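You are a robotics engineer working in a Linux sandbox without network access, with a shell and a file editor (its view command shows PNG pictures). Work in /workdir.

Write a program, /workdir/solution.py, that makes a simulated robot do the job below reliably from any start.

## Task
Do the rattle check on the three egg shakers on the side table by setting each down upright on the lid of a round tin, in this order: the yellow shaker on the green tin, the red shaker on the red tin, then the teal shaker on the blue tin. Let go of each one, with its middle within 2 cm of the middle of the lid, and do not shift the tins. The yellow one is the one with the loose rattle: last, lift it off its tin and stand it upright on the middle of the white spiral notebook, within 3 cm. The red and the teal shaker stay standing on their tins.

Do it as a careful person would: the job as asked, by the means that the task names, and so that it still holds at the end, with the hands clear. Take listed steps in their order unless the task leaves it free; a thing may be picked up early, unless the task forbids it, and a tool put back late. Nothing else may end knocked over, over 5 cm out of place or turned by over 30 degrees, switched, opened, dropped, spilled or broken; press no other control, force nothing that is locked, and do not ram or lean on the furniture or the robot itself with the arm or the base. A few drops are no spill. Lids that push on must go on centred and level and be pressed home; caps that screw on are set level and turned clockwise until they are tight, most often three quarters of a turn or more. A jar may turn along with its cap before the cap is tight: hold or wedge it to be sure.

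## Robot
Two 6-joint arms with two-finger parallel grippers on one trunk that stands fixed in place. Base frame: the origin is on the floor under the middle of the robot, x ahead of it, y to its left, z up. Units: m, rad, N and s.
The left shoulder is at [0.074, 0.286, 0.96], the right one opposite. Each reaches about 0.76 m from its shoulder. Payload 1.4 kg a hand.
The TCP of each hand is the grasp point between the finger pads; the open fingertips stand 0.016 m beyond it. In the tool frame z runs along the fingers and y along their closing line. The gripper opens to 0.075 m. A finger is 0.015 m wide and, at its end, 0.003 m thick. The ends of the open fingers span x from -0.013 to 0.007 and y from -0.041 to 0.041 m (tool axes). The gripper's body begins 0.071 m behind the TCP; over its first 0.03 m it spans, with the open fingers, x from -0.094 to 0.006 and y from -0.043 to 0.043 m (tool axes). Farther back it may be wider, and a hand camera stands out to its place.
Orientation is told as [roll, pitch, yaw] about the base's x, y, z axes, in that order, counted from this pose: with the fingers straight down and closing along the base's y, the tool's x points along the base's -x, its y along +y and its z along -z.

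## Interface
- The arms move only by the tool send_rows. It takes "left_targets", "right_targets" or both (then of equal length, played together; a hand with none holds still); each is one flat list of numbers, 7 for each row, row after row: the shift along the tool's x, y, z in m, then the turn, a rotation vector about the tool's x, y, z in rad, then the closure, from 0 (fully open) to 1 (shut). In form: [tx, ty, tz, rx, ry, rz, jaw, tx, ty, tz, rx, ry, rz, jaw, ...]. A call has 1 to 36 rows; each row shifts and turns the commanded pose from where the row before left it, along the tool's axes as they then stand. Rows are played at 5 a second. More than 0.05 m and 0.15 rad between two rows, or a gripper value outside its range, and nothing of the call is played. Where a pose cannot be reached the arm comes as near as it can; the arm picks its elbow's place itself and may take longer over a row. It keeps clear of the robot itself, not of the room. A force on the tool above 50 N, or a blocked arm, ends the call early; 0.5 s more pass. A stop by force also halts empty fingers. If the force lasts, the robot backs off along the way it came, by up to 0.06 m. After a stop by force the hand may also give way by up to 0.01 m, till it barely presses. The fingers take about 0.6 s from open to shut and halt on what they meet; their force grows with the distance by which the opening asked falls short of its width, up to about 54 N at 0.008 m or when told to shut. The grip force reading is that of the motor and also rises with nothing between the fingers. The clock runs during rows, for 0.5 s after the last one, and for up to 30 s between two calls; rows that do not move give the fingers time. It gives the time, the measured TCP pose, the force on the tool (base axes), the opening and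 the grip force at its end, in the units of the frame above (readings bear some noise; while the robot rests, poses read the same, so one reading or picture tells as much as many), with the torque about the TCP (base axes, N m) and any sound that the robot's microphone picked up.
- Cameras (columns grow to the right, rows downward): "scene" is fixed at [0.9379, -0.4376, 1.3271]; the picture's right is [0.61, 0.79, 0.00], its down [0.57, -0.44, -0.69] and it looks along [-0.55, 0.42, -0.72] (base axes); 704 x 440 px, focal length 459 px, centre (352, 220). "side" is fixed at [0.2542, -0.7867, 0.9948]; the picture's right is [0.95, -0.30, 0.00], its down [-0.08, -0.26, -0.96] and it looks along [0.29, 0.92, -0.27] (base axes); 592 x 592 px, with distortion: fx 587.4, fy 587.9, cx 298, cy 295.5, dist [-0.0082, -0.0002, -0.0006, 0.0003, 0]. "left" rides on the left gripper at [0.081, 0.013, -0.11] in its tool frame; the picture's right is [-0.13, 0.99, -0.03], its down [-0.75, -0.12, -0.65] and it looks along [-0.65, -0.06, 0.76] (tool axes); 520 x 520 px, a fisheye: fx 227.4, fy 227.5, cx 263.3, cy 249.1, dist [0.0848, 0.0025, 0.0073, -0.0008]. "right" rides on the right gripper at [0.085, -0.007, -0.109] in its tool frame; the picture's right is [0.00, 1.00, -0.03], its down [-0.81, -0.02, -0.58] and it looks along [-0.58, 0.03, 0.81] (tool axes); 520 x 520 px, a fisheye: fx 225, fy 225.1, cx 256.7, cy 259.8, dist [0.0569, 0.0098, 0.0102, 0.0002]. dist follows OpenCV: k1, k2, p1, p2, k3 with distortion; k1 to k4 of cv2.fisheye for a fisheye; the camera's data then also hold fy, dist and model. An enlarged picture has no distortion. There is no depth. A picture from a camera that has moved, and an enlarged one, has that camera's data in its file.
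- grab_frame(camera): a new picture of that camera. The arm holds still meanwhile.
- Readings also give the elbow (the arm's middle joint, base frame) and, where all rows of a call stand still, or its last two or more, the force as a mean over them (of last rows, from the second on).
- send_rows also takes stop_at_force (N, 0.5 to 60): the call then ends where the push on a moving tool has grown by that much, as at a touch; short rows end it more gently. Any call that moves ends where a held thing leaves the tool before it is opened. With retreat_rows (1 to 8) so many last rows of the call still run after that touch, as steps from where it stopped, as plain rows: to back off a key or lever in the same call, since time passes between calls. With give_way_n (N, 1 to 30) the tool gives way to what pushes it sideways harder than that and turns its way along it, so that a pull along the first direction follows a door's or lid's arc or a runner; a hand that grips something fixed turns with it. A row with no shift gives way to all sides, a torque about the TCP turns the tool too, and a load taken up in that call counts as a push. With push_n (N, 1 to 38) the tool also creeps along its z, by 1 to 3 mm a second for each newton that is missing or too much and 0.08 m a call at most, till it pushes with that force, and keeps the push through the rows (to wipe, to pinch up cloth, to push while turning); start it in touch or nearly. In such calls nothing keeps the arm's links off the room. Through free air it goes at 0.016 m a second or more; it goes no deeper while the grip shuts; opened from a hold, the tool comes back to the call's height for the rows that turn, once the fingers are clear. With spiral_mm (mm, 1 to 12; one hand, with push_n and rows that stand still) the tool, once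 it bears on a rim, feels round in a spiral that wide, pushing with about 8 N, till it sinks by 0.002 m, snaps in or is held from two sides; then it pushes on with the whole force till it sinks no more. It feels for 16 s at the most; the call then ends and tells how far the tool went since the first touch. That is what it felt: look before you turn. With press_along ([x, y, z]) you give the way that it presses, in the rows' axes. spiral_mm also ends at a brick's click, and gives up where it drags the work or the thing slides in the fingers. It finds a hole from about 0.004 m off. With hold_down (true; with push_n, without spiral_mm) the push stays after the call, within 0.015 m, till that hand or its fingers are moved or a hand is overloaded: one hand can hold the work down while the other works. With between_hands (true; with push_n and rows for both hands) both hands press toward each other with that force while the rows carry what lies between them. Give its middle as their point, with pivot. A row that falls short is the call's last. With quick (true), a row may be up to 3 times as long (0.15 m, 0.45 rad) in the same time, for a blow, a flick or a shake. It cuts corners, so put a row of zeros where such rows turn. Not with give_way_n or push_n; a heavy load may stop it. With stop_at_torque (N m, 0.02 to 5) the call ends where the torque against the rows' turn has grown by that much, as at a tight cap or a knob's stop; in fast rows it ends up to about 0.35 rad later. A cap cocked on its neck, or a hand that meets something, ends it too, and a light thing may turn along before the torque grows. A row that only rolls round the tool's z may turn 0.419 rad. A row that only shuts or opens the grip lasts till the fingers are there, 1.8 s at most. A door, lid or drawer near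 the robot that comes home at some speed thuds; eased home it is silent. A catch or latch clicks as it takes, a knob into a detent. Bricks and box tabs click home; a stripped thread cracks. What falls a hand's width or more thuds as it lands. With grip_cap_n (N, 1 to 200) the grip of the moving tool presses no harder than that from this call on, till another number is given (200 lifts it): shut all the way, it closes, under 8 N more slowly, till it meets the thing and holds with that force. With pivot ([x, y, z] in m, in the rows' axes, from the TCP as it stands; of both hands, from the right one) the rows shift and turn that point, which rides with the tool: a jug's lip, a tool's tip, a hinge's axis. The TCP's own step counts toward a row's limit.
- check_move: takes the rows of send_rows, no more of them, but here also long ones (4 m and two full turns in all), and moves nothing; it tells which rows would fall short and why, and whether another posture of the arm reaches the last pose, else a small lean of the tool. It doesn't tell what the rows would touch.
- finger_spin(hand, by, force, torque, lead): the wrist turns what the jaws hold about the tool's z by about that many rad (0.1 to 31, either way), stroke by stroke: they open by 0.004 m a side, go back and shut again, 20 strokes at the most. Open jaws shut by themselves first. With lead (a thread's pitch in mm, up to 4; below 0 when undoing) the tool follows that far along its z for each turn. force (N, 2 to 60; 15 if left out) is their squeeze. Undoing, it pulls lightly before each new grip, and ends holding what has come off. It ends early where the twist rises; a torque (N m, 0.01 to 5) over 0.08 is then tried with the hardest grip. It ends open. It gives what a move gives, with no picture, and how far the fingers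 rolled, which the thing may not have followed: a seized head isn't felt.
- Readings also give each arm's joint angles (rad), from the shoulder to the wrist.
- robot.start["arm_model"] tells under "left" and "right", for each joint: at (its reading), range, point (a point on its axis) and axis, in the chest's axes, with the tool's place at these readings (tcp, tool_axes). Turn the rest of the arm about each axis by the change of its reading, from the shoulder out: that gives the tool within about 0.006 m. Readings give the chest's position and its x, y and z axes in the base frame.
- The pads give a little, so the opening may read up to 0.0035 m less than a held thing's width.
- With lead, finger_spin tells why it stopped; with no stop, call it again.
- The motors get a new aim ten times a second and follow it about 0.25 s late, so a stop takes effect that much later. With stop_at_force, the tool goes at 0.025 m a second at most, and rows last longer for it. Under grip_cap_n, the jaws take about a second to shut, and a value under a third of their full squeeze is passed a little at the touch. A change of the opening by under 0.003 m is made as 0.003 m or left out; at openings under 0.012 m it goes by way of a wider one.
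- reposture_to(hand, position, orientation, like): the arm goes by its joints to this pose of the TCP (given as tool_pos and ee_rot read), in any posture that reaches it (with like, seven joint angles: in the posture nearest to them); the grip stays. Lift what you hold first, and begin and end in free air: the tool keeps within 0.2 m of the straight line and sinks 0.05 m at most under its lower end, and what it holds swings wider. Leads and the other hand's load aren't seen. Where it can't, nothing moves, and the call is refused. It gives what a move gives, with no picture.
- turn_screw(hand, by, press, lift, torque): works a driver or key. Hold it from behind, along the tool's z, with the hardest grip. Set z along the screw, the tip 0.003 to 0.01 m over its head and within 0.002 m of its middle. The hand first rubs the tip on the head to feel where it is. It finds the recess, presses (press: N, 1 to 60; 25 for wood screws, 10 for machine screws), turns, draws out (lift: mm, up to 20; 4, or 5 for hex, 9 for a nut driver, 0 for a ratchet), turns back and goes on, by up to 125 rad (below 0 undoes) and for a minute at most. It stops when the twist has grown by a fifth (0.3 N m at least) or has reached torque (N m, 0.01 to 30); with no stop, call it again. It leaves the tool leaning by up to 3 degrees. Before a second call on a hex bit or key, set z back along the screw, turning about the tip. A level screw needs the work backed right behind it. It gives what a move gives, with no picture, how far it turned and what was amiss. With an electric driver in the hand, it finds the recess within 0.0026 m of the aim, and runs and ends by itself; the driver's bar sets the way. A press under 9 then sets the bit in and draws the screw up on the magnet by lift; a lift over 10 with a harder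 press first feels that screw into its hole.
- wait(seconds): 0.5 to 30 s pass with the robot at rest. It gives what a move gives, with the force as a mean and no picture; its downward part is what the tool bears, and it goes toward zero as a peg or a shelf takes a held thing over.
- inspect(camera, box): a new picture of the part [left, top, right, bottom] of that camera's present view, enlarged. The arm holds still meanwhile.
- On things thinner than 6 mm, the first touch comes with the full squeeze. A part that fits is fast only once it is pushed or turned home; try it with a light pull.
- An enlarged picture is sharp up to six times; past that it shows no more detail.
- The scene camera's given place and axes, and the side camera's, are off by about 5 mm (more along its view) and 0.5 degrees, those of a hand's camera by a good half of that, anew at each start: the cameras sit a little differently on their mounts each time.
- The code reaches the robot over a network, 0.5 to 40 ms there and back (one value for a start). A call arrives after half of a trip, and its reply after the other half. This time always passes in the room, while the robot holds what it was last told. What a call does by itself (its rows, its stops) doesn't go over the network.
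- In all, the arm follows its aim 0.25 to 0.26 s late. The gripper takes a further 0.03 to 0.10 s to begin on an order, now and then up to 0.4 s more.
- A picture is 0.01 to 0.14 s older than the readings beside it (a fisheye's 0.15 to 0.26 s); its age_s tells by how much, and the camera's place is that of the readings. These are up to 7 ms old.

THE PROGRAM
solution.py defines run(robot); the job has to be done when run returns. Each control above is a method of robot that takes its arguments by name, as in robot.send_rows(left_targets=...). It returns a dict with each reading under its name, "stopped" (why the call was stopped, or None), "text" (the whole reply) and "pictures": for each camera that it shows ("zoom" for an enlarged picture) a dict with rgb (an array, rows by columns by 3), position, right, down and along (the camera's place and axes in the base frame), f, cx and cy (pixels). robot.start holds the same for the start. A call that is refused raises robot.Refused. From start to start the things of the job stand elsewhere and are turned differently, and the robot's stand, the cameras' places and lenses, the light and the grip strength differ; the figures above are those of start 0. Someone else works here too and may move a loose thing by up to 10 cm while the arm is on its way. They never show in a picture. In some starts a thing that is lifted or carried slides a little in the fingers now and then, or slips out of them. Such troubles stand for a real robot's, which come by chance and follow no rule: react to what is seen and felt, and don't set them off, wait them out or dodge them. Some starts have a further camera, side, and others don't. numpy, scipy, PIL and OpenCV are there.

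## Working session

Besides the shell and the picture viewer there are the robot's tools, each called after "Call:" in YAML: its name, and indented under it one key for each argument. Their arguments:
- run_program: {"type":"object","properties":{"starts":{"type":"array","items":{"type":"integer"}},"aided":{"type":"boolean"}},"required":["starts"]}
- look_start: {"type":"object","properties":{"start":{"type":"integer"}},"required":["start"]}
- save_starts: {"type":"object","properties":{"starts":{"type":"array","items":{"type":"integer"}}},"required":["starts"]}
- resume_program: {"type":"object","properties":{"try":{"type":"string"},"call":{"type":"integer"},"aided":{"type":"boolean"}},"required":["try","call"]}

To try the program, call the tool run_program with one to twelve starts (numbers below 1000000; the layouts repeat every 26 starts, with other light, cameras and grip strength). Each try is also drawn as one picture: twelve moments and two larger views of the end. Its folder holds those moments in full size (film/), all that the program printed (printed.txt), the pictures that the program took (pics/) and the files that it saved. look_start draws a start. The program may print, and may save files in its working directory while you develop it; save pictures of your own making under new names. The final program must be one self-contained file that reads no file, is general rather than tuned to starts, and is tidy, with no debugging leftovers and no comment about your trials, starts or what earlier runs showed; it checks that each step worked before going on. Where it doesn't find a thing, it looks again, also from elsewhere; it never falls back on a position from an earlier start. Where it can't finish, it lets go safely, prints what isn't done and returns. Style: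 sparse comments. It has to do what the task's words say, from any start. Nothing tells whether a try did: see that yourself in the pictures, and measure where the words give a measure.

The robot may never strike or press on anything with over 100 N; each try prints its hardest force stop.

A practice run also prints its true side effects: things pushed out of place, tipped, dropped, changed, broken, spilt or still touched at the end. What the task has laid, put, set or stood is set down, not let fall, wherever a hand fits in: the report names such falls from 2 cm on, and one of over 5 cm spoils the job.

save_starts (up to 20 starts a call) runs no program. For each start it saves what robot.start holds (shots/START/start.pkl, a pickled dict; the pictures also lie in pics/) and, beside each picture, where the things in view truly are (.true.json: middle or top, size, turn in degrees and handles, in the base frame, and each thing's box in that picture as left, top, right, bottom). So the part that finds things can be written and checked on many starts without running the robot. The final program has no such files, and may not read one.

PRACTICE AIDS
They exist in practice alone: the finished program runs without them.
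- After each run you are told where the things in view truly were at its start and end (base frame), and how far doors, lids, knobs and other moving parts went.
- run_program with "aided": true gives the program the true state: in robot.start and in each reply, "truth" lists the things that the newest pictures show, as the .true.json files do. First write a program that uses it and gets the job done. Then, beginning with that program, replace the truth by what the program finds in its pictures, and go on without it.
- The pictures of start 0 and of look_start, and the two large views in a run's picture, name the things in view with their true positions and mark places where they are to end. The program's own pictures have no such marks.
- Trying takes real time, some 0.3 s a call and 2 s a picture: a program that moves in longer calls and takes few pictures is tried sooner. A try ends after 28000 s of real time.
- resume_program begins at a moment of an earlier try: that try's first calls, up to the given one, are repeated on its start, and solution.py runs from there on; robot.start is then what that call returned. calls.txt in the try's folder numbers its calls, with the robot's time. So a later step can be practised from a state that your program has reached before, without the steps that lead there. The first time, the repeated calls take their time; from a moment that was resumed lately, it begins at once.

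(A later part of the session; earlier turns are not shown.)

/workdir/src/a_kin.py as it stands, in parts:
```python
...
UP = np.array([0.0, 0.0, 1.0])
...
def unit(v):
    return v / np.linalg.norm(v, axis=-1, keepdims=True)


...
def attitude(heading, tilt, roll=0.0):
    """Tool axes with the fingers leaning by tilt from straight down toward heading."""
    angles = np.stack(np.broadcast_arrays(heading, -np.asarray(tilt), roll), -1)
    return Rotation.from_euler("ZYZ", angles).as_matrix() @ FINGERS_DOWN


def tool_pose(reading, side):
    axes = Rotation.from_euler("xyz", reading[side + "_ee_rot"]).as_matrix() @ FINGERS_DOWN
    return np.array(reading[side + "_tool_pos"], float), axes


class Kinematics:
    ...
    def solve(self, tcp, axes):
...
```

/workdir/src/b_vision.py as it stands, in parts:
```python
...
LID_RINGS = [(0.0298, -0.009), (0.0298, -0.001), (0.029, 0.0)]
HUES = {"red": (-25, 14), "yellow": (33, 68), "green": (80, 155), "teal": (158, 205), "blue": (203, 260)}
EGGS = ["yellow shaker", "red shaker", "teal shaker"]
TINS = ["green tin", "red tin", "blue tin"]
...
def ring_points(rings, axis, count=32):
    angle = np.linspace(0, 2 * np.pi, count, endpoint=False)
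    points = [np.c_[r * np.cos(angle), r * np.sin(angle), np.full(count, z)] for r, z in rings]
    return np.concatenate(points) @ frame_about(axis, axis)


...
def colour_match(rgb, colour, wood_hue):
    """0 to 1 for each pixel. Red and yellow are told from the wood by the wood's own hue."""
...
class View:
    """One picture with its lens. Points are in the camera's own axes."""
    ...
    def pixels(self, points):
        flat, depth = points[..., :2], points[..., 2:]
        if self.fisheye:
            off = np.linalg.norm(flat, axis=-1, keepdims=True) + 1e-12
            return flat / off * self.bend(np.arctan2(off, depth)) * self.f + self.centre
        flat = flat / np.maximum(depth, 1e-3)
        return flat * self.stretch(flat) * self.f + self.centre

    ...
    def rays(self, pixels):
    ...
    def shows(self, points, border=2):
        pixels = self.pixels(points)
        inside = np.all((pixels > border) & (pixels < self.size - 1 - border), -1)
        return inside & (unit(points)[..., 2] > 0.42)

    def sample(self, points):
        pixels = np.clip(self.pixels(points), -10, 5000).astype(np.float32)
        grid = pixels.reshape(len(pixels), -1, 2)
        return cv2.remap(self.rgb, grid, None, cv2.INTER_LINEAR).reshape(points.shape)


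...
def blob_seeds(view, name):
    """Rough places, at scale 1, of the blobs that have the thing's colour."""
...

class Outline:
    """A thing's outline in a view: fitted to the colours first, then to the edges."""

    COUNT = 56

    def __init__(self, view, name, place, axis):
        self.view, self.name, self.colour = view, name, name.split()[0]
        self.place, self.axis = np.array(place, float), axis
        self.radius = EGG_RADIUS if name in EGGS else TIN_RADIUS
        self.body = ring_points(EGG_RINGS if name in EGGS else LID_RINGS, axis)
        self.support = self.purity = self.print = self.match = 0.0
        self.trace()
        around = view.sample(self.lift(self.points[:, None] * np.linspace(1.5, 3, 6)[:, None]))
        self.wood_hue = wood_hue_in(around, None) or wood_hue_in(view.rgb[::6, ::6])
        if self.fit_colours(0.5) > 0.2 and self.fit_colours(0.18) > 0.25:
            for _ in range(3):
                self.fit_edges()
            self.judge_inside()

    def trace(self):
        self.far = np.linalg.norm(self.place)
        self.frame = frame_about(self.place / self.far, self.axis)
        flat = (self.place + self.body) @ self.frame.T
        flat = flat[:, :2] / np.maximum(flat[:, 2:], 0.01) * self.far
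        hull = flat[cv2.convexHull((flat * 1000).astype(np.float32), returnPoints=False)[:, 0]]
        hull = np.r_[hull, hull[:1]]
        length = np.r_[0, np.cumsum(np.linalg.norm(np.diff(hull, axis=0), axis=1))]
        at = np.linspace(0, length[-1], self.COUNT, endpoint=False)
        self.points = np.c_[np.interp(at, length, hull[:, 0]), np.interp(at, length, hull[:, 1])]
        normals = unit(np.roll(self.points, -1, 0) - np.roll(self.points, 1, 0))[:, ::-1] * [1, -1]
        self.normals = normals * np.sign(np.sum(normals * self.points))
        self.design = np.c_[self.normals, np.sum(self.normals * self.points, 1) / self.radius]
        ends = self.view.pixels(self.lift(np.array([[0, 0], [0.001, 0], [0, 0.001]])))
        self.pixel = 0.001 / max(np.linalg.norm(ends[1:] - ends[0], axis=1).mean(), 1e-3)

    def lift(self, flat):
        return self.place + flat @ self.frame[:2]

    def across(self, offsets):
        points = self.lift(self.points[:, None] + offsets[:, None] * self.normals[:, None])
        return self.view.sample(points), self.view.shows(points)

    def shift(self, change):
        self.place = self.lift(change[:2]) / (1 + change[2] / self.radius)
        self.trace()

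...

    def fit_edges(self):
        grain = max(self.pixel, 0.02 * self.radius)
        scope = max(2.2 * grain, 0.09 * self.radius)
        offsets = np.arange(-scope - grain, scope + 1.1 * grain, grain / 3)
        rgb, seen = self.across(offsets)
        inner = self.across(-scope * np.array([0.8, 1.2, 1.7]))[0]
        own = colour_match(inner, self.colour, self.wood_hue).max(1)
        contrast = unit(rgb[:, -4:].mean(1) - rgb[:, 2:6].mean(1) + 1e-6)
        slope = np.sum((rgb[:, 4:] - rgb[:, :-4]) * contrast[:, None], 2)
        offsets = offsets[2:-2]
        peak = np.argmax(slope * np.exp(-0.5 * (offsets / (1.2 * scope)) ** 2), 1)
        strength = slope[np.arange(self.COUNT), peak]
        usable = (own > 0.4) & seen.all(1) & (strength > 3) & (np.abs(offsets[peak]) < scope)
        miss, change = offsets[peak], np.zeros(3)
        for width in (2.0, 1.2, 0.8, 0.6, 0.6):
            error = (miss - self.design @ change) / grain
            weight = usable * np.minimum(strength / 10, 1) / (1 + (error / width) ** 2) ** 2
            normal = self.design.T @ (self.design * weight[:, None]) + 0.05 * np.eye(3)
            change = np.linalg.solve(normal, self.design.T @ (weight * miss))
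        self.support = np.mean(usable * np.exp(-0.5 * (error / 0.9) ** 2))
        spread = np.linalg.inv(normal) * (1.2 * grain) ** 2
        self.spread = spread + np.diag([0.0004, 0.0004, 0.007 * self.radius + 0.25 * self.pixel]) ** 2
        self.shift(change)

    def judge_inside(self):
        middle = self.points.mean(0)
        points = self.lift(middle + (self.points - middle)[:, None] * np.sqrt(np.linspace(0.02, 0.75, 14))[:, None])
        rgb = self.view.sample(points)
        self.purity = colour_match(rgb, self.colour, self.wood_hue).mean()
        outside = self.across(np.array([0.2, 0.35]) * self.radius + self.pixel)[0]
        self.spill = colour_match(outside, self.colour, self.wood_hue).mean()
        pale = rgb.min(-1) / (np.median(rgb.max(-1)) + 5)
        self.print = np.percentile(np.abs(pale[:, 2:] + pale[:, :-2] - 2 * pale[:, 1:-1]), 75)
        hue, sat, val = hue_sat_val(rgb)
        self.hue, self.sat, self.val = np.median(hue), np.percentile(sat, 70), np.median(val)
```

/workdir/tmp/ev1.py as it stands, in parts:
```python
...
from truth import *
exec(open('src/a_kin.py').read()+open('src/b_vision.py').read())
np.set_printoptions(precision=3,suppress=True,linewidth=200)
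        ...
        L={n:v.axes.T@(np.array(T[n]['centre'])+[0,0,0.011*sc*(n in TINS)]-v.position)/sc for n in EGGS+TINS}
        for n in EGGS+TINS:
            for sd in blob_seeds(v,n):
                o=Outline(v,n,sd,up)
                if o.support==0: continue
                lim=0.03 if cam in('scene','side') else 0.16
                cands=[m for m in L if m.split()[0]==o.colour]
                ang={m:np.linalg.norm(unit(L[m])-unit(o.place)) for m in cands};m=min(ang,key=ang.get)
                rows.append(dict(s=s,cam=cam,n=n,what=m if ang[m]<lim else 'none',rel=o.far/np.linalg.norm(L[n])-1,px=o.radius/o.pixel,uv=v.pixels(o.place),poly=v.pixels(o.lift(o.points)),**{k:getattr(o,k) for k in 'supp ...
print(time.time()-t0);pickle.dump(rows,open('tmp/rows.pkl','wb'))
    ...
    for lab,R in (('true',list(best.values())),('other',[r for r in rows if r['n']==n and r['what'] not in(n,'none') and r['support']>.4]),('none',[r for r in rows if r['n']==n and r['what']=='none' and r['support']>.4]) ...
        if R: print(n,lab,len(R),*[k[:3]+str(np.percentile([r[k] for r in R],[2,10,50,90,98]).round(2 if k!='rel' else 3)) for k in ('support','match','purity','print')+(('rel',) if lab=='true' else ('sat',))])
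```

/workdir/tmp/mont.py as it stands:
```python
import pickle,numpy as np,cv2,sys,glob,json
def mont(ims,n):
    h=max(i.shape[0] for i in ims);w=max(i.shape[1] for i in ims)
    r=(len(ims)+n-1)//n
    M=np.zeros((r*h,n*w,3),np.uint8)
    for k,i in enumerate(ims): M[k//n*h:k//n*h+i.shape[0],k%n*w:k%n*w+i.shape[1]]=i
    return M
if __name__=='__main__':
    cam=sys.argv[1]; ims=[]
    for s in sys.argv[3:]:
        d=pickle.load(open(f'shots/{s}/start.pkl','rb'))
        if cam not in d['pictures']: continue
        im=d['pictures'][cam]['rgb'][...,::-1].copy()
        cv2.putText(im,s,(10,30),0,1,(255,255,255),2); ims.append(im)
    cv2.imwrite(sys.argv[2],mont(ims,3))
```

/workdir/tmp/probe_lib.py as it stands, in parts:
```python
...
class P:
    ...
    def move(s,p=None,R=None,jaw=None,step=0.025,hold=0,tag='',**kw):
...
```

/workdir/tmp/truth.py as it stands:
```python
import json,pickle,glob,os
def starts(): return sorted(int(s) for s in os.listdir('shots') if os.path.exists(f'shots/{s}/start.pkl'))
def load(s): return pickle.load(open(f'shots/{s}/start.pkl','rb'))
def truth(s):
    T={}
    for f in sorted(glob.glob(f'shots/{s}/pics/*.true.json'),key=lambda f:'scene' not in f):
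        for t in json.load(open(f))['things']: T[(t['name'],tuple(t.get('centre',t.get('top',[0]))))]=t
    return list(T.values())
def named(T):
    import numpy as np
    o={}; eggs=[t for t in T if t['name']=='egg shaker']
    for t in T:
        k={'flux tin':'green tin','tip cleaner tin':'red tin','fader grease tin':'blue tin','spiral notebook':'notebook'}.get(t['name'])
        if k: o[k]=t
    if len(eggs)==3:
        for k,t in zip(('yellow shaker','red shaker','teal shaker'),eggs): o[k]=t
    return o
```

```bash
cd /workdir; python3 - <<'E'
s=open('src/b_vision.py').read()
a=s.index("    def fit_edges(self):"); b=s.index("    def judge_inside")
s=s[:a]+'''    def rim_edges(self, offsets, scope):
        rgb, seen = self.across(offsets)
        inner = self.across(-scope * np.array([0.8, 1.2, 1.7, 2.1]))[0]
        own = colour_match(inner, self.colour, self.wood_hue).max(1)
        contrast = rgb[:, -4:].mean(1) - rgb[:, 2:6].mean(1) + 1e-6
        if self.name in TINS:
            paint = np.percentile(inner.reshape(-1, 3), 35, axis=0)
            white = unit(1.6 * paint.max() * np.array([1, 0.93, 0.82]) - paint + 1e-6)
            contrast -= np.outer(contrast @ white, white) * (0.85 if self.radius < 25 * self.pixel else 0)
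        slope = np.sum((rgb[:, 4:] - rgb[:, :-4]) * unit(contrast)[:, None], 2)
        miss, strength = strongest(slope, offsets[2:-2], scope)
        return self.design, miss, np.clip(strength / 4 - 0.3, 0, 1) * (own > 0.4) * seen.all(1)

    def printed_ring(self, offsets, scope):
        flat = self.flatten(ring_points([(PRINTED_RING, 0)], self.axis, self.COUNT))
        normals = outward_normals(flat)
        points = self.lift(flat[:, None] + offsets[:, None] * normals[:, None])
        rgb = self.view.sample(points)
        pale = rgb.min(-1) / (np.median(rgb.max(-1)) + 5)
        ridge = pale[:, 5:-5] - np.maximum(pale[:, 10:], pale[:, :-10])
        miss, strength = strongest(ridge, offsets[5:-5], scope)
        design = np.c_[normals, np.sum(normals * flat, 1) / self.radius]
        open_view = -self.axis @ self.frame[2] * self.radius > 3 * self.pixel
        return design, miss, np.clip(strength / 0.03 - 0.4, 0, 1) * self.view.shows(points).all(1) * open_view

    def fit_edges(self):
        grain = max(self.pixel, 0.02 * self.radius)
        scope = max(2.2 * grain, 0.09 * self.radius)
        offsets = np.arange(-scope - 1.5 * grain, scope + 1.6 * grain, grain / 3)
        parts = [self.rim_edges(offsets, scope)]
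        if self.name in TINS:
            parts.append(self.printed_ring(offsets, scope))
        design, miss, trust = map(np.concatenate, zip(*parts))
        change = np.zeros(3)
        for width in (2.0, 1.2, 0.8, 0.6, 0.6):
            error = (miss - design @ change) / grain
            weight = trust / (1 + (error / width) ** 2) ** 2
            normal = design.T @ (design * weight[:, None]) + 0.05 * np.eye(3)
            change = np.linalg.solve(normal, design.T @ (weight * miss))
        fits = trust * np.exp(-0.5 * (error / 0.9) ** 2)
        self.support, self.ring = fits[:self.COUNT].mean(), fits[self.COUNT:].sum() / self.COUNT
        spread = np.linalg.inv(normal) * (1.2 * grain) ** 2
        self.spread = spread + np.diag([0.0004, 0.0004, 0.007 * self.radius + 0.25 * self.pixel]) ** 2
        self.shift(change)

'''+s[b:]
s=s.replace('''        flat = (self.place + self.body) @ self.frame.T
        flat = flat[:, :2] / np.maximum(flat[:, 2:], 0.01) * self.far
''','''        flat = self.flatten(self.body)
''').replace('''        normals = unit(np.roll(self.points, -1, 0) - np.roll(self.points, 1, 0))[:, ::-1] * [1, -1]
        self.normals = normals * np.sign(np.sum(normals * self.points))
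''','''        self.normals = outward_normals(self.points)
''').replace('''    def lift(self, flat):''','''    def flatten(self, body):
        points = (self.place + body) @ self.frame.T
        return points[:, :2] / np.maximum(points[:, 2:], 0.01) * self.far

    def lift(self, flat):''').replace('''class Outline:''','''def outward_normals(loop):
    normals = unit(np.roll(loop, -1, 0) - np.roll(loop, 1, 0) + 1e-12)[:, ::-1] * [1, -1]
    return normals * np.sign(np.sum(normals * loop))


def strongest(response, offsets, scope):
    """Offset and height of each row's peak; a peak out of scope has no height."""
    peak = np.argmax(response * np.exp(-0.5 * (offsets / (1.5 * scope)) ** 2), 1)
    return offsets[peak], response[np.arange(len(peak)), peak] * (np.abs(offsets[peak]) < scope)


class Outline:''').replace("HUES = {","PRINTED_RING = 0.0247\nHUES = {").replace("self.support = self.purity","self.ring = self.support = self.purity")
open('src/b_vision.py','w').write(s)
s=open('tmp/ev1.py').read()
s=s.replace("'support purity print","'ring support purity print").replace("('support','match','purity','print')","('support','match','purity','print' if n in EGGS else 'ring')")
s+='''
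for n in EGGS+TINS:
    R=[r for r in rows if r['n']==n==r['what'] and r['support']>.75 and r['match']>.55 and r['cam'] in('scene','side')]
    print(n,[(a,round(np.median([r['rel'] for r in R if a<r['px']<=b] or [0]),3).item()) for a,b in((0,11),(11,14),(14,18),(18,22),(22,40))])
'''
open('tmp/ev1.py','w').write(s)
E
python3 tmp/ev1.py | grep -E "tin|shaker \["
cat > tmp/ev2.py <<'E'
import sys,time,pickle; sys.path[:0]=['tmp']
from mont import mont
exec(open('src/a_kin.py').read()+open('src/b_vision.py').read())
np.set_printoptions(precision=1,suppress=True,linewidth=200)
L=pickle.load(open('runs/004_start0/log.pkl','rb'));ims=[]
for i in (18,19,20,21,22,24,28,33):
    e=L[i];v=View(e['pic']);p,R=tool_pose(e['reading'],'right');up=v.axes.T@UP;sc=1.062
    im=cv2.resize(e['pic']['rgb'][...,::-1],None,fx=3,fy=3,interpolation=cv2.INTER_CUBIC);out=e['tag']
    for n in ('red shaker','red tin'):
        O=[Outline(v,n,s,up) for s in blob_seeds(v,n)];o=max(O,key=lambda o:o.support+o.match+o.ring-(10*o.print if n in EGGS else 0))
        X=v.position+v.axes@o.place*sc;t=np.array(e['truth'][n]['centre'])+[0,0,0.0117*(n in TINS)]
        out+=f' | {n} {o.support:.2f} {o.match:.2f} {o.ring:.2f} err {(X-t)*1000} sd {np.sqrt(np.diag(o.spread))*1000}'
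        for q in v.pixels(o.lift(o.points)): cv2.circle(im,tuple(((q+.5)*3-.5).round().astype(int)),1,(255,255,0),-1)
    print(out);ims.append(im[150:950,550:1100])
cv2.imwrite('tmp/a.png',mont([ims[k] for k in (1,3,5,7)],4))
E
python3 tmp/ev2.py
```

```text
green tin true 123 sup[0.33 0.5  0.76 0.92 0.96] mat[0.36 0.53 0.83 0.89 0.92] pur[0.28 0.61 0.98 1.   1.  ] rin[0.37 0.51 0.89 0.98 0.99] rel[-0.03   0.001  0.022  0.06   0.119]
red tin true 116 sup[0.29 0.46 0.76 0.91 0.94] mat[0.29 0.44 0.71 0.82 0.84] pur[0.37 0.79 0.97 1.   1.  ] rin[0.16 0.38 0.91 0.98 0.99] rel[-0.242 -0.001  0.022  0.099  1.141]
red tin other 131 sup[0.42 0.46 0.62 0.82 0.98] mat[0.28 0.38 0.49 0.58 0.7 ] pur[0.44 0.64 0.97 1.   1.  ] rin[0.   0.01 0.07 0.22 0.35] sat[0.79 0.82 0.94 0.99 1.  ]
red tin none 13 sup[0.41 0.41 0.53 0.7  0.78] mat[0.26 0.27 0.33 0.47 0.47] pur[0.33 0.36 0.68 0.86 0.9 ] rin[0.01 0.02 0.12 0.25 0.26] sat[0.56 0.6  0.87 0.94 0.96]
blue tin true 121 sup[0.43 0.56 0.78 0.89 0.93] mat[0.42 0.54 0.77 0.87 0.89] pur[0.37 0.57 0.94 1.   1.  ] rin[0.41 0.52 0.91 0.98 0.99] rel[-0.043 -0.007  0.015  0.053  0.172]
blue tin none 69 sup[0.41 0.44 0.55 0.74 0.8 ] mat[0.26 0.3  0.43 0.58 0.63] pur[0.49 0.64 0.81 0.96 1.  ] rin[0.   0.   0.   0.23 0.27] sat[0.28 0.31 0.44 0.79 0.9 ]
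yellow shaker [(0, 0.003), (11, 0.002), (14, 0.002), (18, 0.006), (22, -0.004)]
red shaker [(0, 0.027), (11, 0.041), (14, 0.026), (18, 0.013), (22, 0.014)]
teal shaker [(0, 0.03), (11, 0.032), (14, 0.035), (18, 0.031), (22, 0.019)]
green tin [(0, 0.042), (11, 0.024), (14, 0.019), (18, 0.017), (22, 0.02)]
red tin [(0, 0.052), (11, 0.031), (14, 0.021), (18, 0.011), (22, 0.017)]
blue tin [(0, 0.48), (11, 0.017), (14, 0.009), (18, 0.013), (22, 0.017)]
hover | red shaker 0.91 0.74 0.00 err [ -1.8   2.1 -12.5] sd [0.5 0.5 0.4] | red tin 0.74 0.72 0.80 err [ 11.1   0.7 -20.5] sd [0.5 0.5 0.6]
near | red shaker 0.83 0.72 0.00 err [ -2.4   3.3 -16.4] sd [0.4 0.5 0.3] | red tin 0.76 0.63 0.59 err [ 20.    7.2 -27.5] sd [0.7 0.5 0.6]
near2 | red shaker 0.72 0.65 0.00 err [  2.2   2.8 -15.8] sd [0.4 0.5 0.3] | red tin 0.20 0.32 0.08 err [-132.3  -61.5   11.8] sd [0.8 0.5 0.6]
at | red shaker 0.71 0.69 0.00 err [  4.    1.6 -14.5] sd [0.4 0.5 0.3] | red tin 0.17 0.34 0.06 err [-130.7  -62.5    2.6] sd [0.7 0.5 0.6]
shut | red shaker 0.70 0.66 0.00 err [  3.2   2.4 -13.2] sd [0.4 0.5 0.3] | red tin 0.49 0.30 0.09 err [ 103.4  546.3 -167. ] sd [2.7 1.3 2.4]
over | red shaker 0.74 0.77 0.00 err [  4.4   4.8 -12.7] sd [0.4 0.5 0.3] | red tin 0.47 0.72 0.58 err [  6.1   7.5 -14.9] sd [0.5 0.4 0.4]Traceback (most recent call last):
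  File "/workdir/tmp/ev2.py", line 12, in <module>
    out+=f' | {n} {o.support:.2f} {o.match:.2f} {o.ring:.2f} err {(X-t)*1000} sd {np.sqrt(np.diag(o.spread))*1000}'
                                                                                                  ^^^^^^^^
AttributeError: 'Outline' object has no attribute 'spread'
```

View /workdir/tmp/a.png

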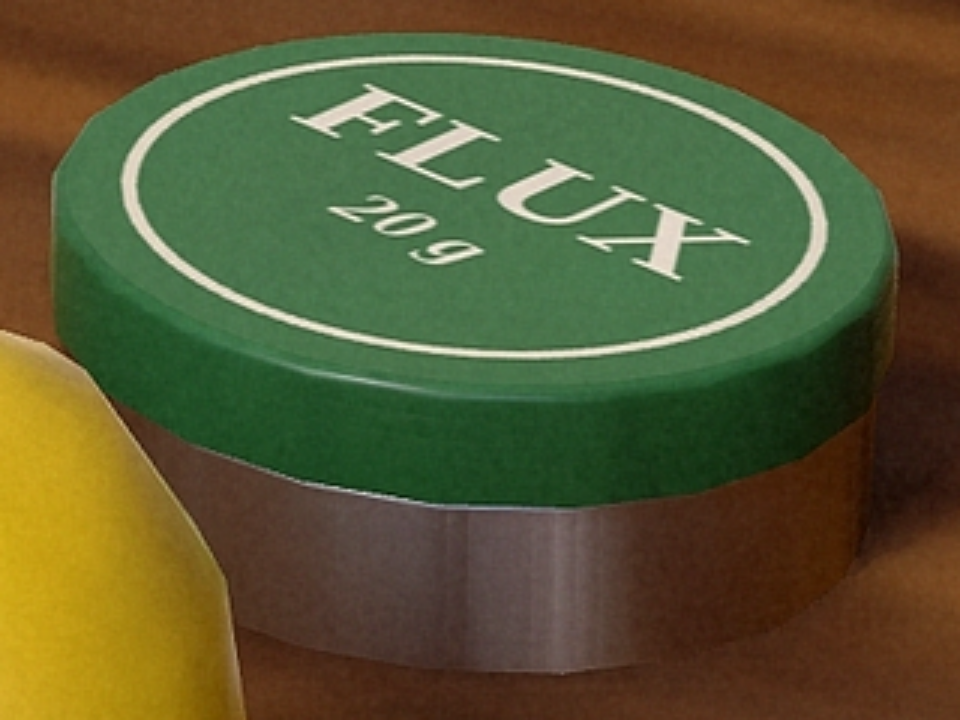

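```bash
cd /workdir; cat > tmp/fing.py <<'E'
import sys,time; sys.path[:0]=['tmp']
from truth import *; from mont import mont
exec(open('src/a_kin.py').read()+open('src/b_vision.py').read())
ims=[]
for s,h in [(0,'left'),(0,'right'),(6,'right'),(19,'left'),(3,'right'),(23,'left')]:
    d=load(s);v=View(d['pictures'][h]);p,R=tool_pose(d,h)
    def px(X): return v.pixels((np.array(X)@R.T+p-v.position)@v.axes)
    c=px([0,0,0]).round().astype(int);o=c-[110,40]
    im=cv2.resize(d['pictures'][h]['rgb'][o[1]:o[1]+130,o[0]:o[0]+220,::-1],None,fx=3,fy=3,interpolation=cv2.INTER_CUBIC)
    im=(255*(im/255)**0.6).astype(np.uint8)
    for k in(-1,1):
        for X,col in(([0.007,0.0375*k,0.016],(0,0,255)),([0.007,0.041*k,0.016],(0,255,0)),([-0.008,0.0375*k,0.016],(255,0,0)),([-0.03,0.0375*k,-0.02],(255,255,0)),([0.006,0.0375*k,-0.02],(0,0,255)),([0.006,0.055*k,-0.02],(0,255,0))):
            cv2.circle(im,tuple(((px(X)-o+.5)*3-.5).round().astype(int)),2,col,-1)
    ims.append(im)
cv2.imwrite('tmp/a.png',mont(ims,3))
E
python3 tmp/fing.py
```

```text
(no output)
```

View /workdir/tmp/a.png

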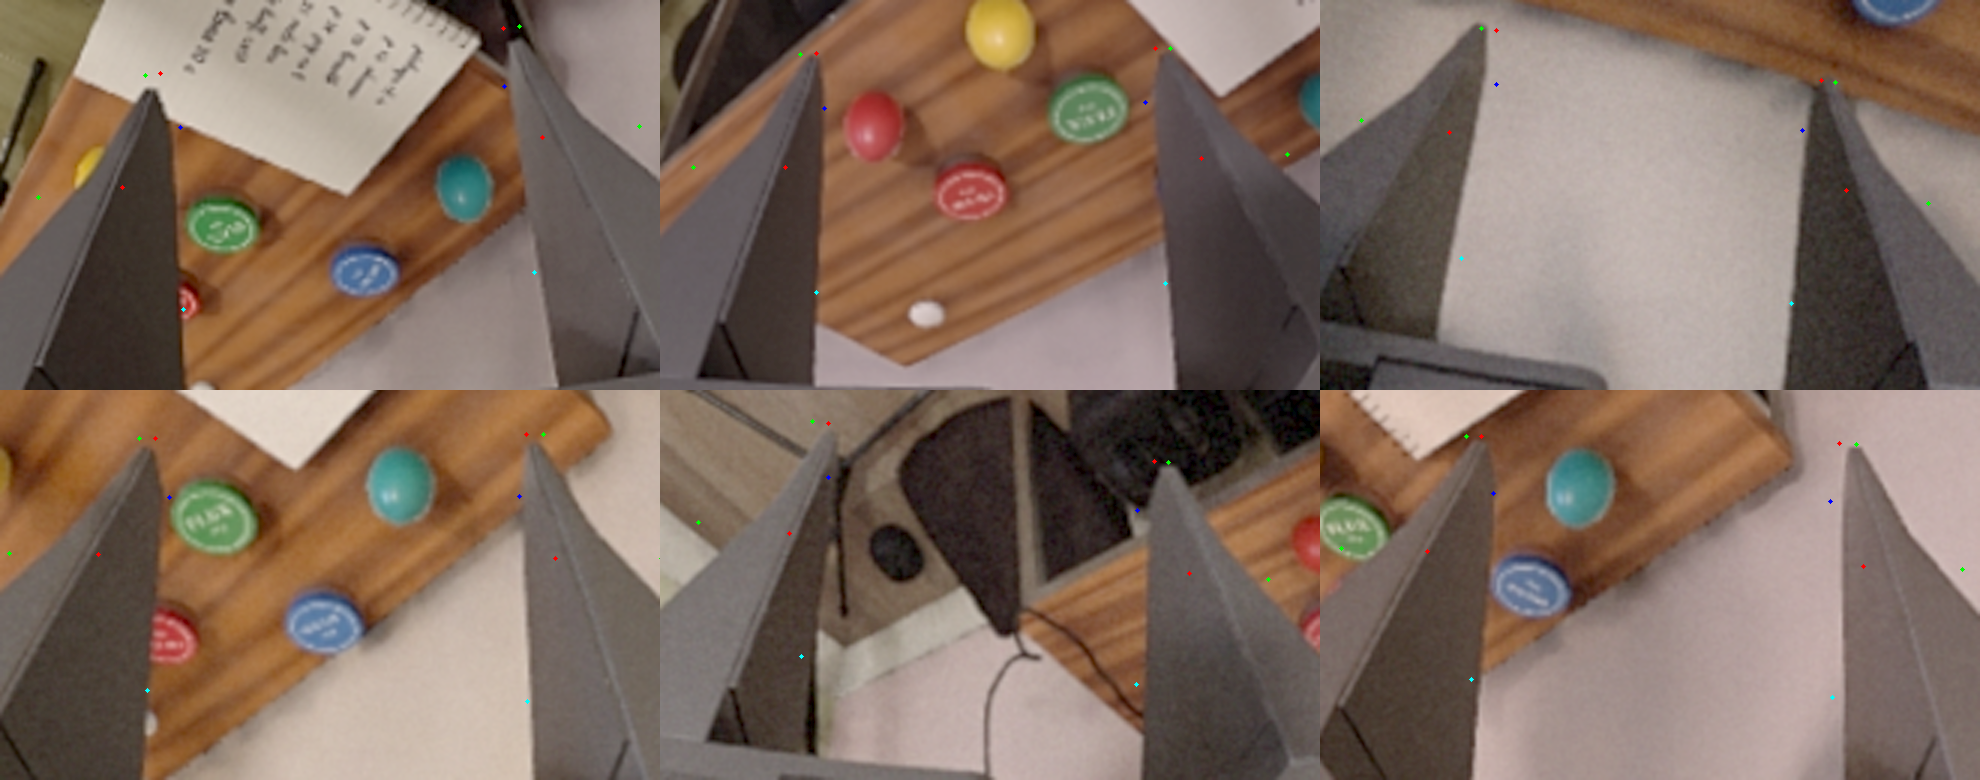

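```bash
cd /workdir; cat > tmp/fing2.py <<'E'
import sys,time; sys.path[:0]=['tmp']
from truth import *; from mont import mont
from scipy.optimize import minimize
exec(open('src/a_kin.py').read()+open('src/b_vision.py').read())
np.set_printoptions(precision=4,suppress=True,linewidth=200)
D=[]
for s in starts():
    d=load(s)
    for h in('left','right'):
        v=View(d['pictures'][h]);p,R=tool_pose(d,h);g=np.log(v.rgb+15)
        D.append((s,h,v,R.T@(v.position-p),R.T@v.axes,g))
M=np.array([[-0.035,0.0385,-0.022],[-0.008,0.0385,0.016],[0.005,0.0395,0.016],[0.006,0.046,-0.012],[0.006,0.058,-0.04]])
def pts(M):
    P=[];T=[]
    for k in(-1,1):
        m=M*[1,k,1]
        for a,b,n in zip(m,m[1:],(9,4,8,9)):
            t=(np.arange(n)+.5)/n;P.append(a+t[:,None]*(b-a));T.append(np.tile(unit(b-a),(n,1)))
    return np.concatenate(P),np.concatenate(T)
def score(e,M,sh):
    s,h,v,c,A,g=e;P,T=pts(M)
    n=unit(v.pixels((P+1e-3*T-c)@A)-v.pixels((P-c)@A))[:,::-1]*[1,-1]
    u=v.pixels((P[None]-c-sh[:,None])@A)
    d=cv2.remap(g,(u+n).astype(np.float32),None,1)-cv2.remap(g,(u-n).astype(np.float32),None,1)
    return np.sqrt(np.linalg.norm(d,axis=2)+0.02).mean(1)
G=np.mgrid[-5:6,-5:6,-5:6].reshape(3,-1).T
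for it in range(5):
    S=[]
    for e in D:
        sh=np.zeros(3)
        for st in(0.0015,0.0003):
            c=sh+G*st;sc=score(e,M,c);sh=c[np.argmax(sc)]
        S.append(np.r_[sh,sc.max()])
    S=np.array(S);ok=S[:,3]>np.percentile(S[:,3],15);mu=S[ok,:3].mean(0);print(mu,S[ok,:3].std(0),np.percentile(S[:,3],[0,5,20,50]));mu[1]=0;S[:,:3]-=mu;M=M-mu
    idx=[(0,1),(1,1),(2,0),(2,1),(3,1),(3,2),(4,1)]
    def mk(x):
        m=M.copy()
        for i,a in zip(idx,x):m[i]+=a*1e-3
        return m
    r=minimize(lambda x:-np.mean([score(e,mk(x),s[None,:3])[0] for e,s,k in zip(D,S,ok) if k]),np.zeros(7),method='Powell',bounds=[(-3,3)]*7,options=dict(maxiter=1,xtol=0.05));M=mk(r.x)
print(M);print((S[:12]*1000).round(1).tolist())
Sc=np.array([e[4].T@s[:3] for e,s in zip(D,S)]);print(Sc.std(0),abs(Sc).max(0),S[::2,:3].mean(0),S[1::2,:3].mean(0))
ims=[]
for i in list(np.argsort(S[:,3])[:4])+[0,1]:
    s,h,v,c,A,g=D[i];u=v.pixels((pts(M)[0]-c-S[i,:3])@A);o=(u.mean(0)-[110,65]).astype(int)
    im=cv2.resize(v.rgb[o[1]:o[1]+130,o[0]:o[0]+220,::-1],None,fx=2.5,fy=2.5);im=(255*(im/255)**0.6).astype(np.uint8)
    for q in u:cv2.circle(im,tuple(((q-o+.5)*2.5-.5).round().astype(int)),1,(0,255,0),-1)
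    ims.append(im)
cv2.imwrite('tmp/a.png',mont(ims,3))
E
time python3 tmp/fing2.py
```

```text
[ 0.     -0.0012 -0.0015] [0.0028 0.0019 0.0029] [0.614  0.6454 0.6807 0.7159]
[-0.     -0.0013  0.0003] [0.0027 0.0019 0.0028] [0.6281 0.6697 0.7117 0.7621]
[-0.     -0.0013  0.0001] [0.0027 0.0019 0.0028] [0.6307 0.6737 0.7115 0.767 ]
[-0.     -0.0013  0.    ] [0.0027 0.0019 0.0029] [0.63   0.6749 0.7117 0.763 ]
[-0.     -0.0013  0.    ] [0.0027 0.0019 0.0029] [0.6309 0.6752 0.7119 0.7639]
[[-0.035   0.0387 -0.021 ]
 [-0.008   0.0381  0.017 ]
 [ 0.0073  0.0394  0.017 ]
 [ 0.006   0.046  -0.0115]
 [ 0.006   0.0573 -0.039 ]]
[[0.0, 0.0, 4.2, 832.3], [-0.6, -0.9, 0.9, 703.4], [0.9, -3.3, 0.3, 850.2], [1.2, 0.6, 1.8, 776.1], [-1.8, -1.5, 0.3, 760.3], [0.9, 0.0, -1.5, 713.9], [0.3, -3.3, 1.2, 838.7], [1.5, -3.0, -1.5, 672.4], [-3.3, -2.7, 0.9, 812.3], [1.2, -0.3, 1.5, 680.4], [0.3, -2.4, -1.8, 881.6], [2.1, 2.4, -6.0, 738.0]]
[0.0018 0.0019 0.0033] [0.0076 0.0058 0.0072] [ 0.     -0.0022  0.0007] [ 0.0004 -0.0003 -0.0009]
real	0m9.150s
user	0m8.723s
sys	0m0.480s
```

View /workdir/tmp/a.png

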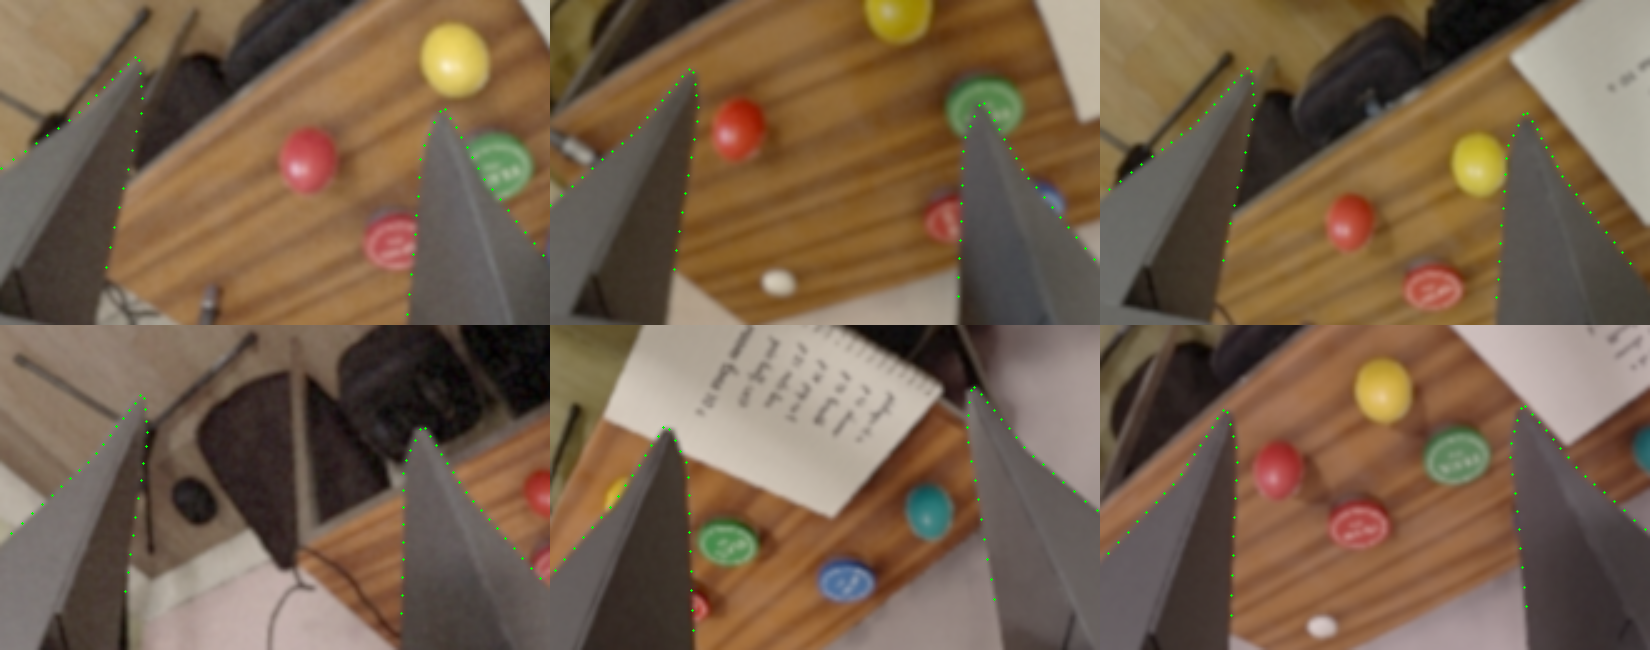

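```bash
cd /workdir; python3 -c "
import sys; sys.path[:0]=['tmp']
from truth import *
exec(open('src/a_kin.py').read()+open('src/b_vision.py').read())
d=load(0);a,b=View(d['pictures']['scene']),View(d['pictures']['side'])
def tri(u,w):
    r,s=a.axes@a.rays(u),b.axes@b.rays(w);t=np.linalg.lstsq(np.c_[r,-s],b.position-a.position,rcond=None)[0];return (a.position+t[0]*r).round(3),(b.position+t[1]*s).round(3)
print(tri((441,22),(62,203)),tri((441,44),(65,237)))
for u,z in(((78,152),.895),((45,96),.895)):
    r=a.axes@a.rays(u);print(a.position+r*(z-a.position[2])/r[2])
"
cat > tmp/probe2.py <<'E'
def run(robot):
    a=P(robot,'right');R=attitude(np.radians(10),np.radians(52));e=np.array([np.cos(.1745),np.sin(.1745),0])
    for r in (0.60,0.66,0.67,0.675,0.68,0.684,0.688,0.692,0.70,0.72,0.70,0.66):
        p=a.K.base*[1,1,0]+e*r+[0,0,0.75]
        print('spare',a.K.solve(p[None],R[None])['spare_reach'],end=' ');x=a.move(p,R,step=0.025 if r==0.6 else 0.005);print('     ',x['right_joint angles'])
E
cat src/a_kin.py tmp/probe_lib.py tmp/probe2.py > solution.py
```

```text
(array([0.165, 0.436, 0.847]), array([0.16 , 0.437, 0.856])) (array([0.159, 0.455, 0.783]), array([0.157, 0.455, 0.786]))
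[ 0.2401527  -0.42746593  0.895     ]
[ 0.03731831 -0.42873956  0.895     ]
```

Call:
run_program:
  starts: [0]
  aided: true

```text
start 0: the program ran to its end; ended at 16 s after 12 calls; force stops 0; side effects: none; picture: runs/005_start0/film.png
truly, at the start (base frame, m): egg shaker middle [0.517, -0.203, 0.654], turned -44.0 degrees; flux tin middle [0.596, -0.127, 0.636], turned -66.0 degrees; egg shaker middle [0.604, -0.293, 0.654], turned -35.0 degrees; tip cleaner tin middle [0.688, -0.215, 0.636], turned -67.0 degrees; egg shaker middle [0.585, 0.084, 0.654], turned -47.0 degrees; fader grease tin middle [0.684, -0.016, 0.636], turned -35.0 degrees; spiral notebook middle [0.441, -0.042, 0.631], turned -43.0 degrees
truly, at the end (base frame, m): egg shaker middle [0.517, -0.203, 0.654], turned -44.0 degrees; flux tin middle [0.596, -0.127, 0.636], turned -66.0 degrees; egg shaker middle [0.604, -0.293, 0.654], turned -35.0 degrees; tip cleaner tin middle [0.688, -0.215, 0.636], turned -67.0 degrees; egg shaker middle [0.585, 0.084, 0.654], turned -47.0 degrees; fader grease tin middle [0.684, -0.016, 0.636], turned -35.0 degrees; spiral notebook middle [0.441, -0.042, 0.631], turned -43.0 degrees; earbud case middle [0.894, -0.253, 0.632], turned -47.0 degrees; booth microphone plug latch middle [0.815, -0.473, 0.647], turned to -0.0 degrees (shut 0.0, open 11.0); booth microphone plug middle [0.81, -0.479, 0.634], turned -25.0 degrees
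truly, parts that move: booth microphone plug latch turns from 0 (shut) to 11 (open) degrees: -0 at the start, -0 to -0 on the way, -0 at the end
spare [0.0958]  3.6 cmd [ 0.6509 -0.1959  0.75  ] err mm [-1.6 -1.   3.7] deg [-0.   0.5 -0.4] F [-9.5, -2.4, 3.2] w 0.075 0.2 None []
      [0.175, 1.014, 0.0, 1.494, -0.265, 1.576, 0.005]
spare [0.0359]  6.7 cmd [ 0.71   -0.1855  0.75  ] err mm [ 0.2 -0.8  5.9] deg [ 0.1 -0.4 -0.5] F [-9.6, -1.8, 1.5] w 0.075 0.1 None []
      [0.175, 1.236, 0.0, 1.025, -0.033, 1.576, 0.005]
spare [0.0259]  7.6 cmd [ 0.7198 -0.1838  0.75  ] err mm [ 0.6 -0.7  6.5] deg [ 0.1 -0.4 -0.4] F [-15.1, -3.0, 2.9] w 0.075 0.1 None []
      [0.175, 1.288, 0.0, 0.911, 0.028, 1.576, 0.005]
spare [0.0209]  8.3 cmd [ 0.7247 -0.1829  0.75  ] err mm [0.7 0.3 6.7] deg [ 0.1 -0.4 -0.5] F [-11.2, -1.9, 2.7] w 0.075 0.0 None []
      [0.176, 1.318, 0.0, 0.85, 0.059, 1.578, 0.005]
spare [0.0159]  9.0 cmd [ 0.7297 -0.182   0.75  ] err mm [0.2 0.7 7.1] deg [ 0.1 -0.5 -0.4] F [-12.2, -2.7, 2.9] w 0.075 0.0 None []
      [0.176, 1.349, 0.0, 0.784, 0.093, 1.578, 0.005]
spare [0.0119]  9.8 cmd [ 0.7336 -0.1813  0.75  ] err mm [0.4 1.3 7.6] deg [ 0.1 -0.5 -0.3] F [-16.6, -1.9, 2.8] w 0.075 0.0 None []
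      [0.178, 1.379, 0.0, 0.719, 0.127, 1.578, 0.005]
spare [0.0079]  10.6 cmd [ 0.7376 -0.1807  0.75  ] err mm [0.4 2.2 7.3] deg [ 0.1 -0.5 -0.3] F [-13.9, -2.3, 3.0] w 0.075 0.2 None []
      [0.178, 1.414, 0.0, 0.649, 0.164, 1.578, 0.005]
spare [0.0039]  11.3 cmd [ 0.7415 -0.18    0.75  ] err mm [0.6 4.4 7.3] deg [ 0.1 -0.4 -0.1] F [-13.2, -1.4, 3.5] w 0.075 0.0 None []
      [0.182, 1.464, 0.0, 0.543, 0.22, 1.578, 0.005]
spare [-0.0041]  12.2 cmd [ 0.7494 -0.1786  0.75  ] err mm [-0.6  2.2  6.5] deg [ 0.1 -0.6 -0.3] F [-2.1, 0.2, 1.4] w 0.075 0.1 None []
      [0.178, 1.592, 0.0, 0.288, 0.344, 1.578, 0.005]
spare [-0.024]  12.9 cmd [ 0.7691 -0.1751  0.75  ] err mm [-20.3  -1.3   6.6] deg [ 0.1 -0.6 -0.3] F [-1.8, -0.4, 2.0] w 0.075 0.0 None [('right hand out of reach, approached as far as the arm can', 'row 1 (row 1: the arm is stretched; short by 0.007 m and 0.0 rad)')]
      [0.178, 1.592, 0.0, 0.288, 0.344, 1.578, 0.005]
spare [-0.0041]  14.2 cmd [ 0.7494 -0.1786  0.75  ] err mm [-23.4  -5.3  -8.8] deg [-0.1  0.8 -0.4] F [4.8, 0.6, -1.8] w 0.075 0.1 None []
      [0.175, 1.374, 0.0, 0.785, 0.089, 1.576, 0.005]
spare [0.0359]  16.3 cmd [ 0.71   -0.1855  0.75  ] err mm [-23.9  -7.6 -10.9] deg [-0.1  1.1 -0.6] F [7.1, 0.4, -3.4] w 0.075 0.1 None []
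      [0.169, 1.178, 0.0, 1.201, -0.126, 1.574, 0.005]
```

```bash
cd /workdir; cut -c1-420 $(ls -d runs/*|tail -1)/printed.txt | sed 's/ w 0.075.*None//'
```

```text
spare [0.0958]  3.6 cmd [ 0.6509 -0.1959  0.75  ] err mm [-1.6 -1.   3.7] deg [-0.   0.5 -0.4] F [-9.5, -2.4, 3.2] []
      [0.175, 1.014, 0.0, 1.494, -0.265, 1.576, 0.005]
spare [0.0359]  6.7 cmd [ 0.71   -0.1855  0.75  ] err mm [ 0.2 -0.8  5.9] deg [ 0.1 -0.4 -0.5] F [-9.6, -1.8, 1.5] []
      [0.175, 1.236, 0.0, 1.025, -0.033, 1.576, 0.005]
spare [0.0259]  7.6 cmd [ 0.7198 -0.1838  0.75  ] err mm [ 0.6 -0.7  6.5] deg [ 0.1 -0.4 -0.4] F [-15.1, -3.0, 2.9] []
      [0.175, 1.288, 0.0, 0.911, 0.028, 1.576, 0.005]
spare [0.0209]  8.3 cmd [ 0.7247 -0.1829  0.75  ] err mm [0.7 0.3 6.7] deg [ 0.1 -0.4 -0.5] F [-11.2, -1.9, 2.7] []
      [0.176, 1.318, 0.0, 0.85, 0.059, 1.578, 0.005]
spare [0.0159]  9.0 cmd [ 0.7297 -0.182   0.75  ] err mm [0.2 0.7 7.1] deg [ 0.1 -0.5 -0.4] F [-12.2, -2.7, 2.9] []
      [0.176, 1.349, 0.0, 0.784, 0.093, 1.578, 0.005]
spare [0.0119]  9.8 cmd [ 0.7336 -0.1813  0.75  ] err mm [0.4 1.3 7.6] deg [ 0.1 -0.5 -0.3] F [-16.6, -1.9, 2.8] []
      [0.178, 1.379, 0.0, 0.719, 0.127, 1.578, 0.005]
spare [0.0079]  10.6 cmd [ 0.7376 -0.1807  0.75  ] err mm [0.4 2.2 7.3] deg [ 0.1 -0.5 -0.3] F [-13.9, -2.3, 3.0] []
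      [0.178, 1.414, 0.0, 0.649, 0.164, 1.578, 0.005]
spare [0.0039]  11.3 cmd [ 0.7415 -0.18    0.75  ] err mm [0.6 4.4 7.3] deg [ 0.1 -0.4 -0.1] F [-13.2, -1.4, 3.5] []
      [0.182, 1.464, 0.0, 0.543, 0.22, 1.578, 0.005]
spare [-0.0041]  12.2 cmd [ 0.7494 -0.1786  0.75  ] err mm [-0.6  2.2  6.5] deg [ 0.1 -0.6 -0.3] F [-2.1, 0.2, 1.4] []
      [0.178, 1.592, 0.0, 0.288, 0.344, 1.578, 0.005]
spare [-0.024]  12.9 cmd [ 0.7691 -0.1751  0.75  ] err mm [-20.3  -1.3   6.6] deg [ 0.1 -0.6 -0.3] F [-1.8, -0.4, 2.0] [('right hand out of reach, approached as far as the arm can', 'row 1 (row 1: the arm is stretched; short by 0.007 m and 0.0 rad)')]
      [0.178, 1.592, 0.0, 0.288, 0.344, 1.578, 0.005]
spare [-0.0041]  14.2 cmd [ 0.7494 -0.1786  0.75  ] err mm [-23.4  -5.3  -8.8] deg [-0.1  0.8 -0.4] F [4.8, 0.6, -1.8] []
      [0.175, 1.374, 0.0, 0.785, 0.089, 1.576, 0.005]
spare [0.0359]  16.3 cmd [ 0.71   -0.1855  0.75  ] err mm [-23.9  -7.6 -10.9] deg [-0.1  1.1 -0.6] F [7.1, 0.4, -3.4] []
      [0.169, 1.178, 0.0, 1.201, -0.126, 1.574, 0.005]
```

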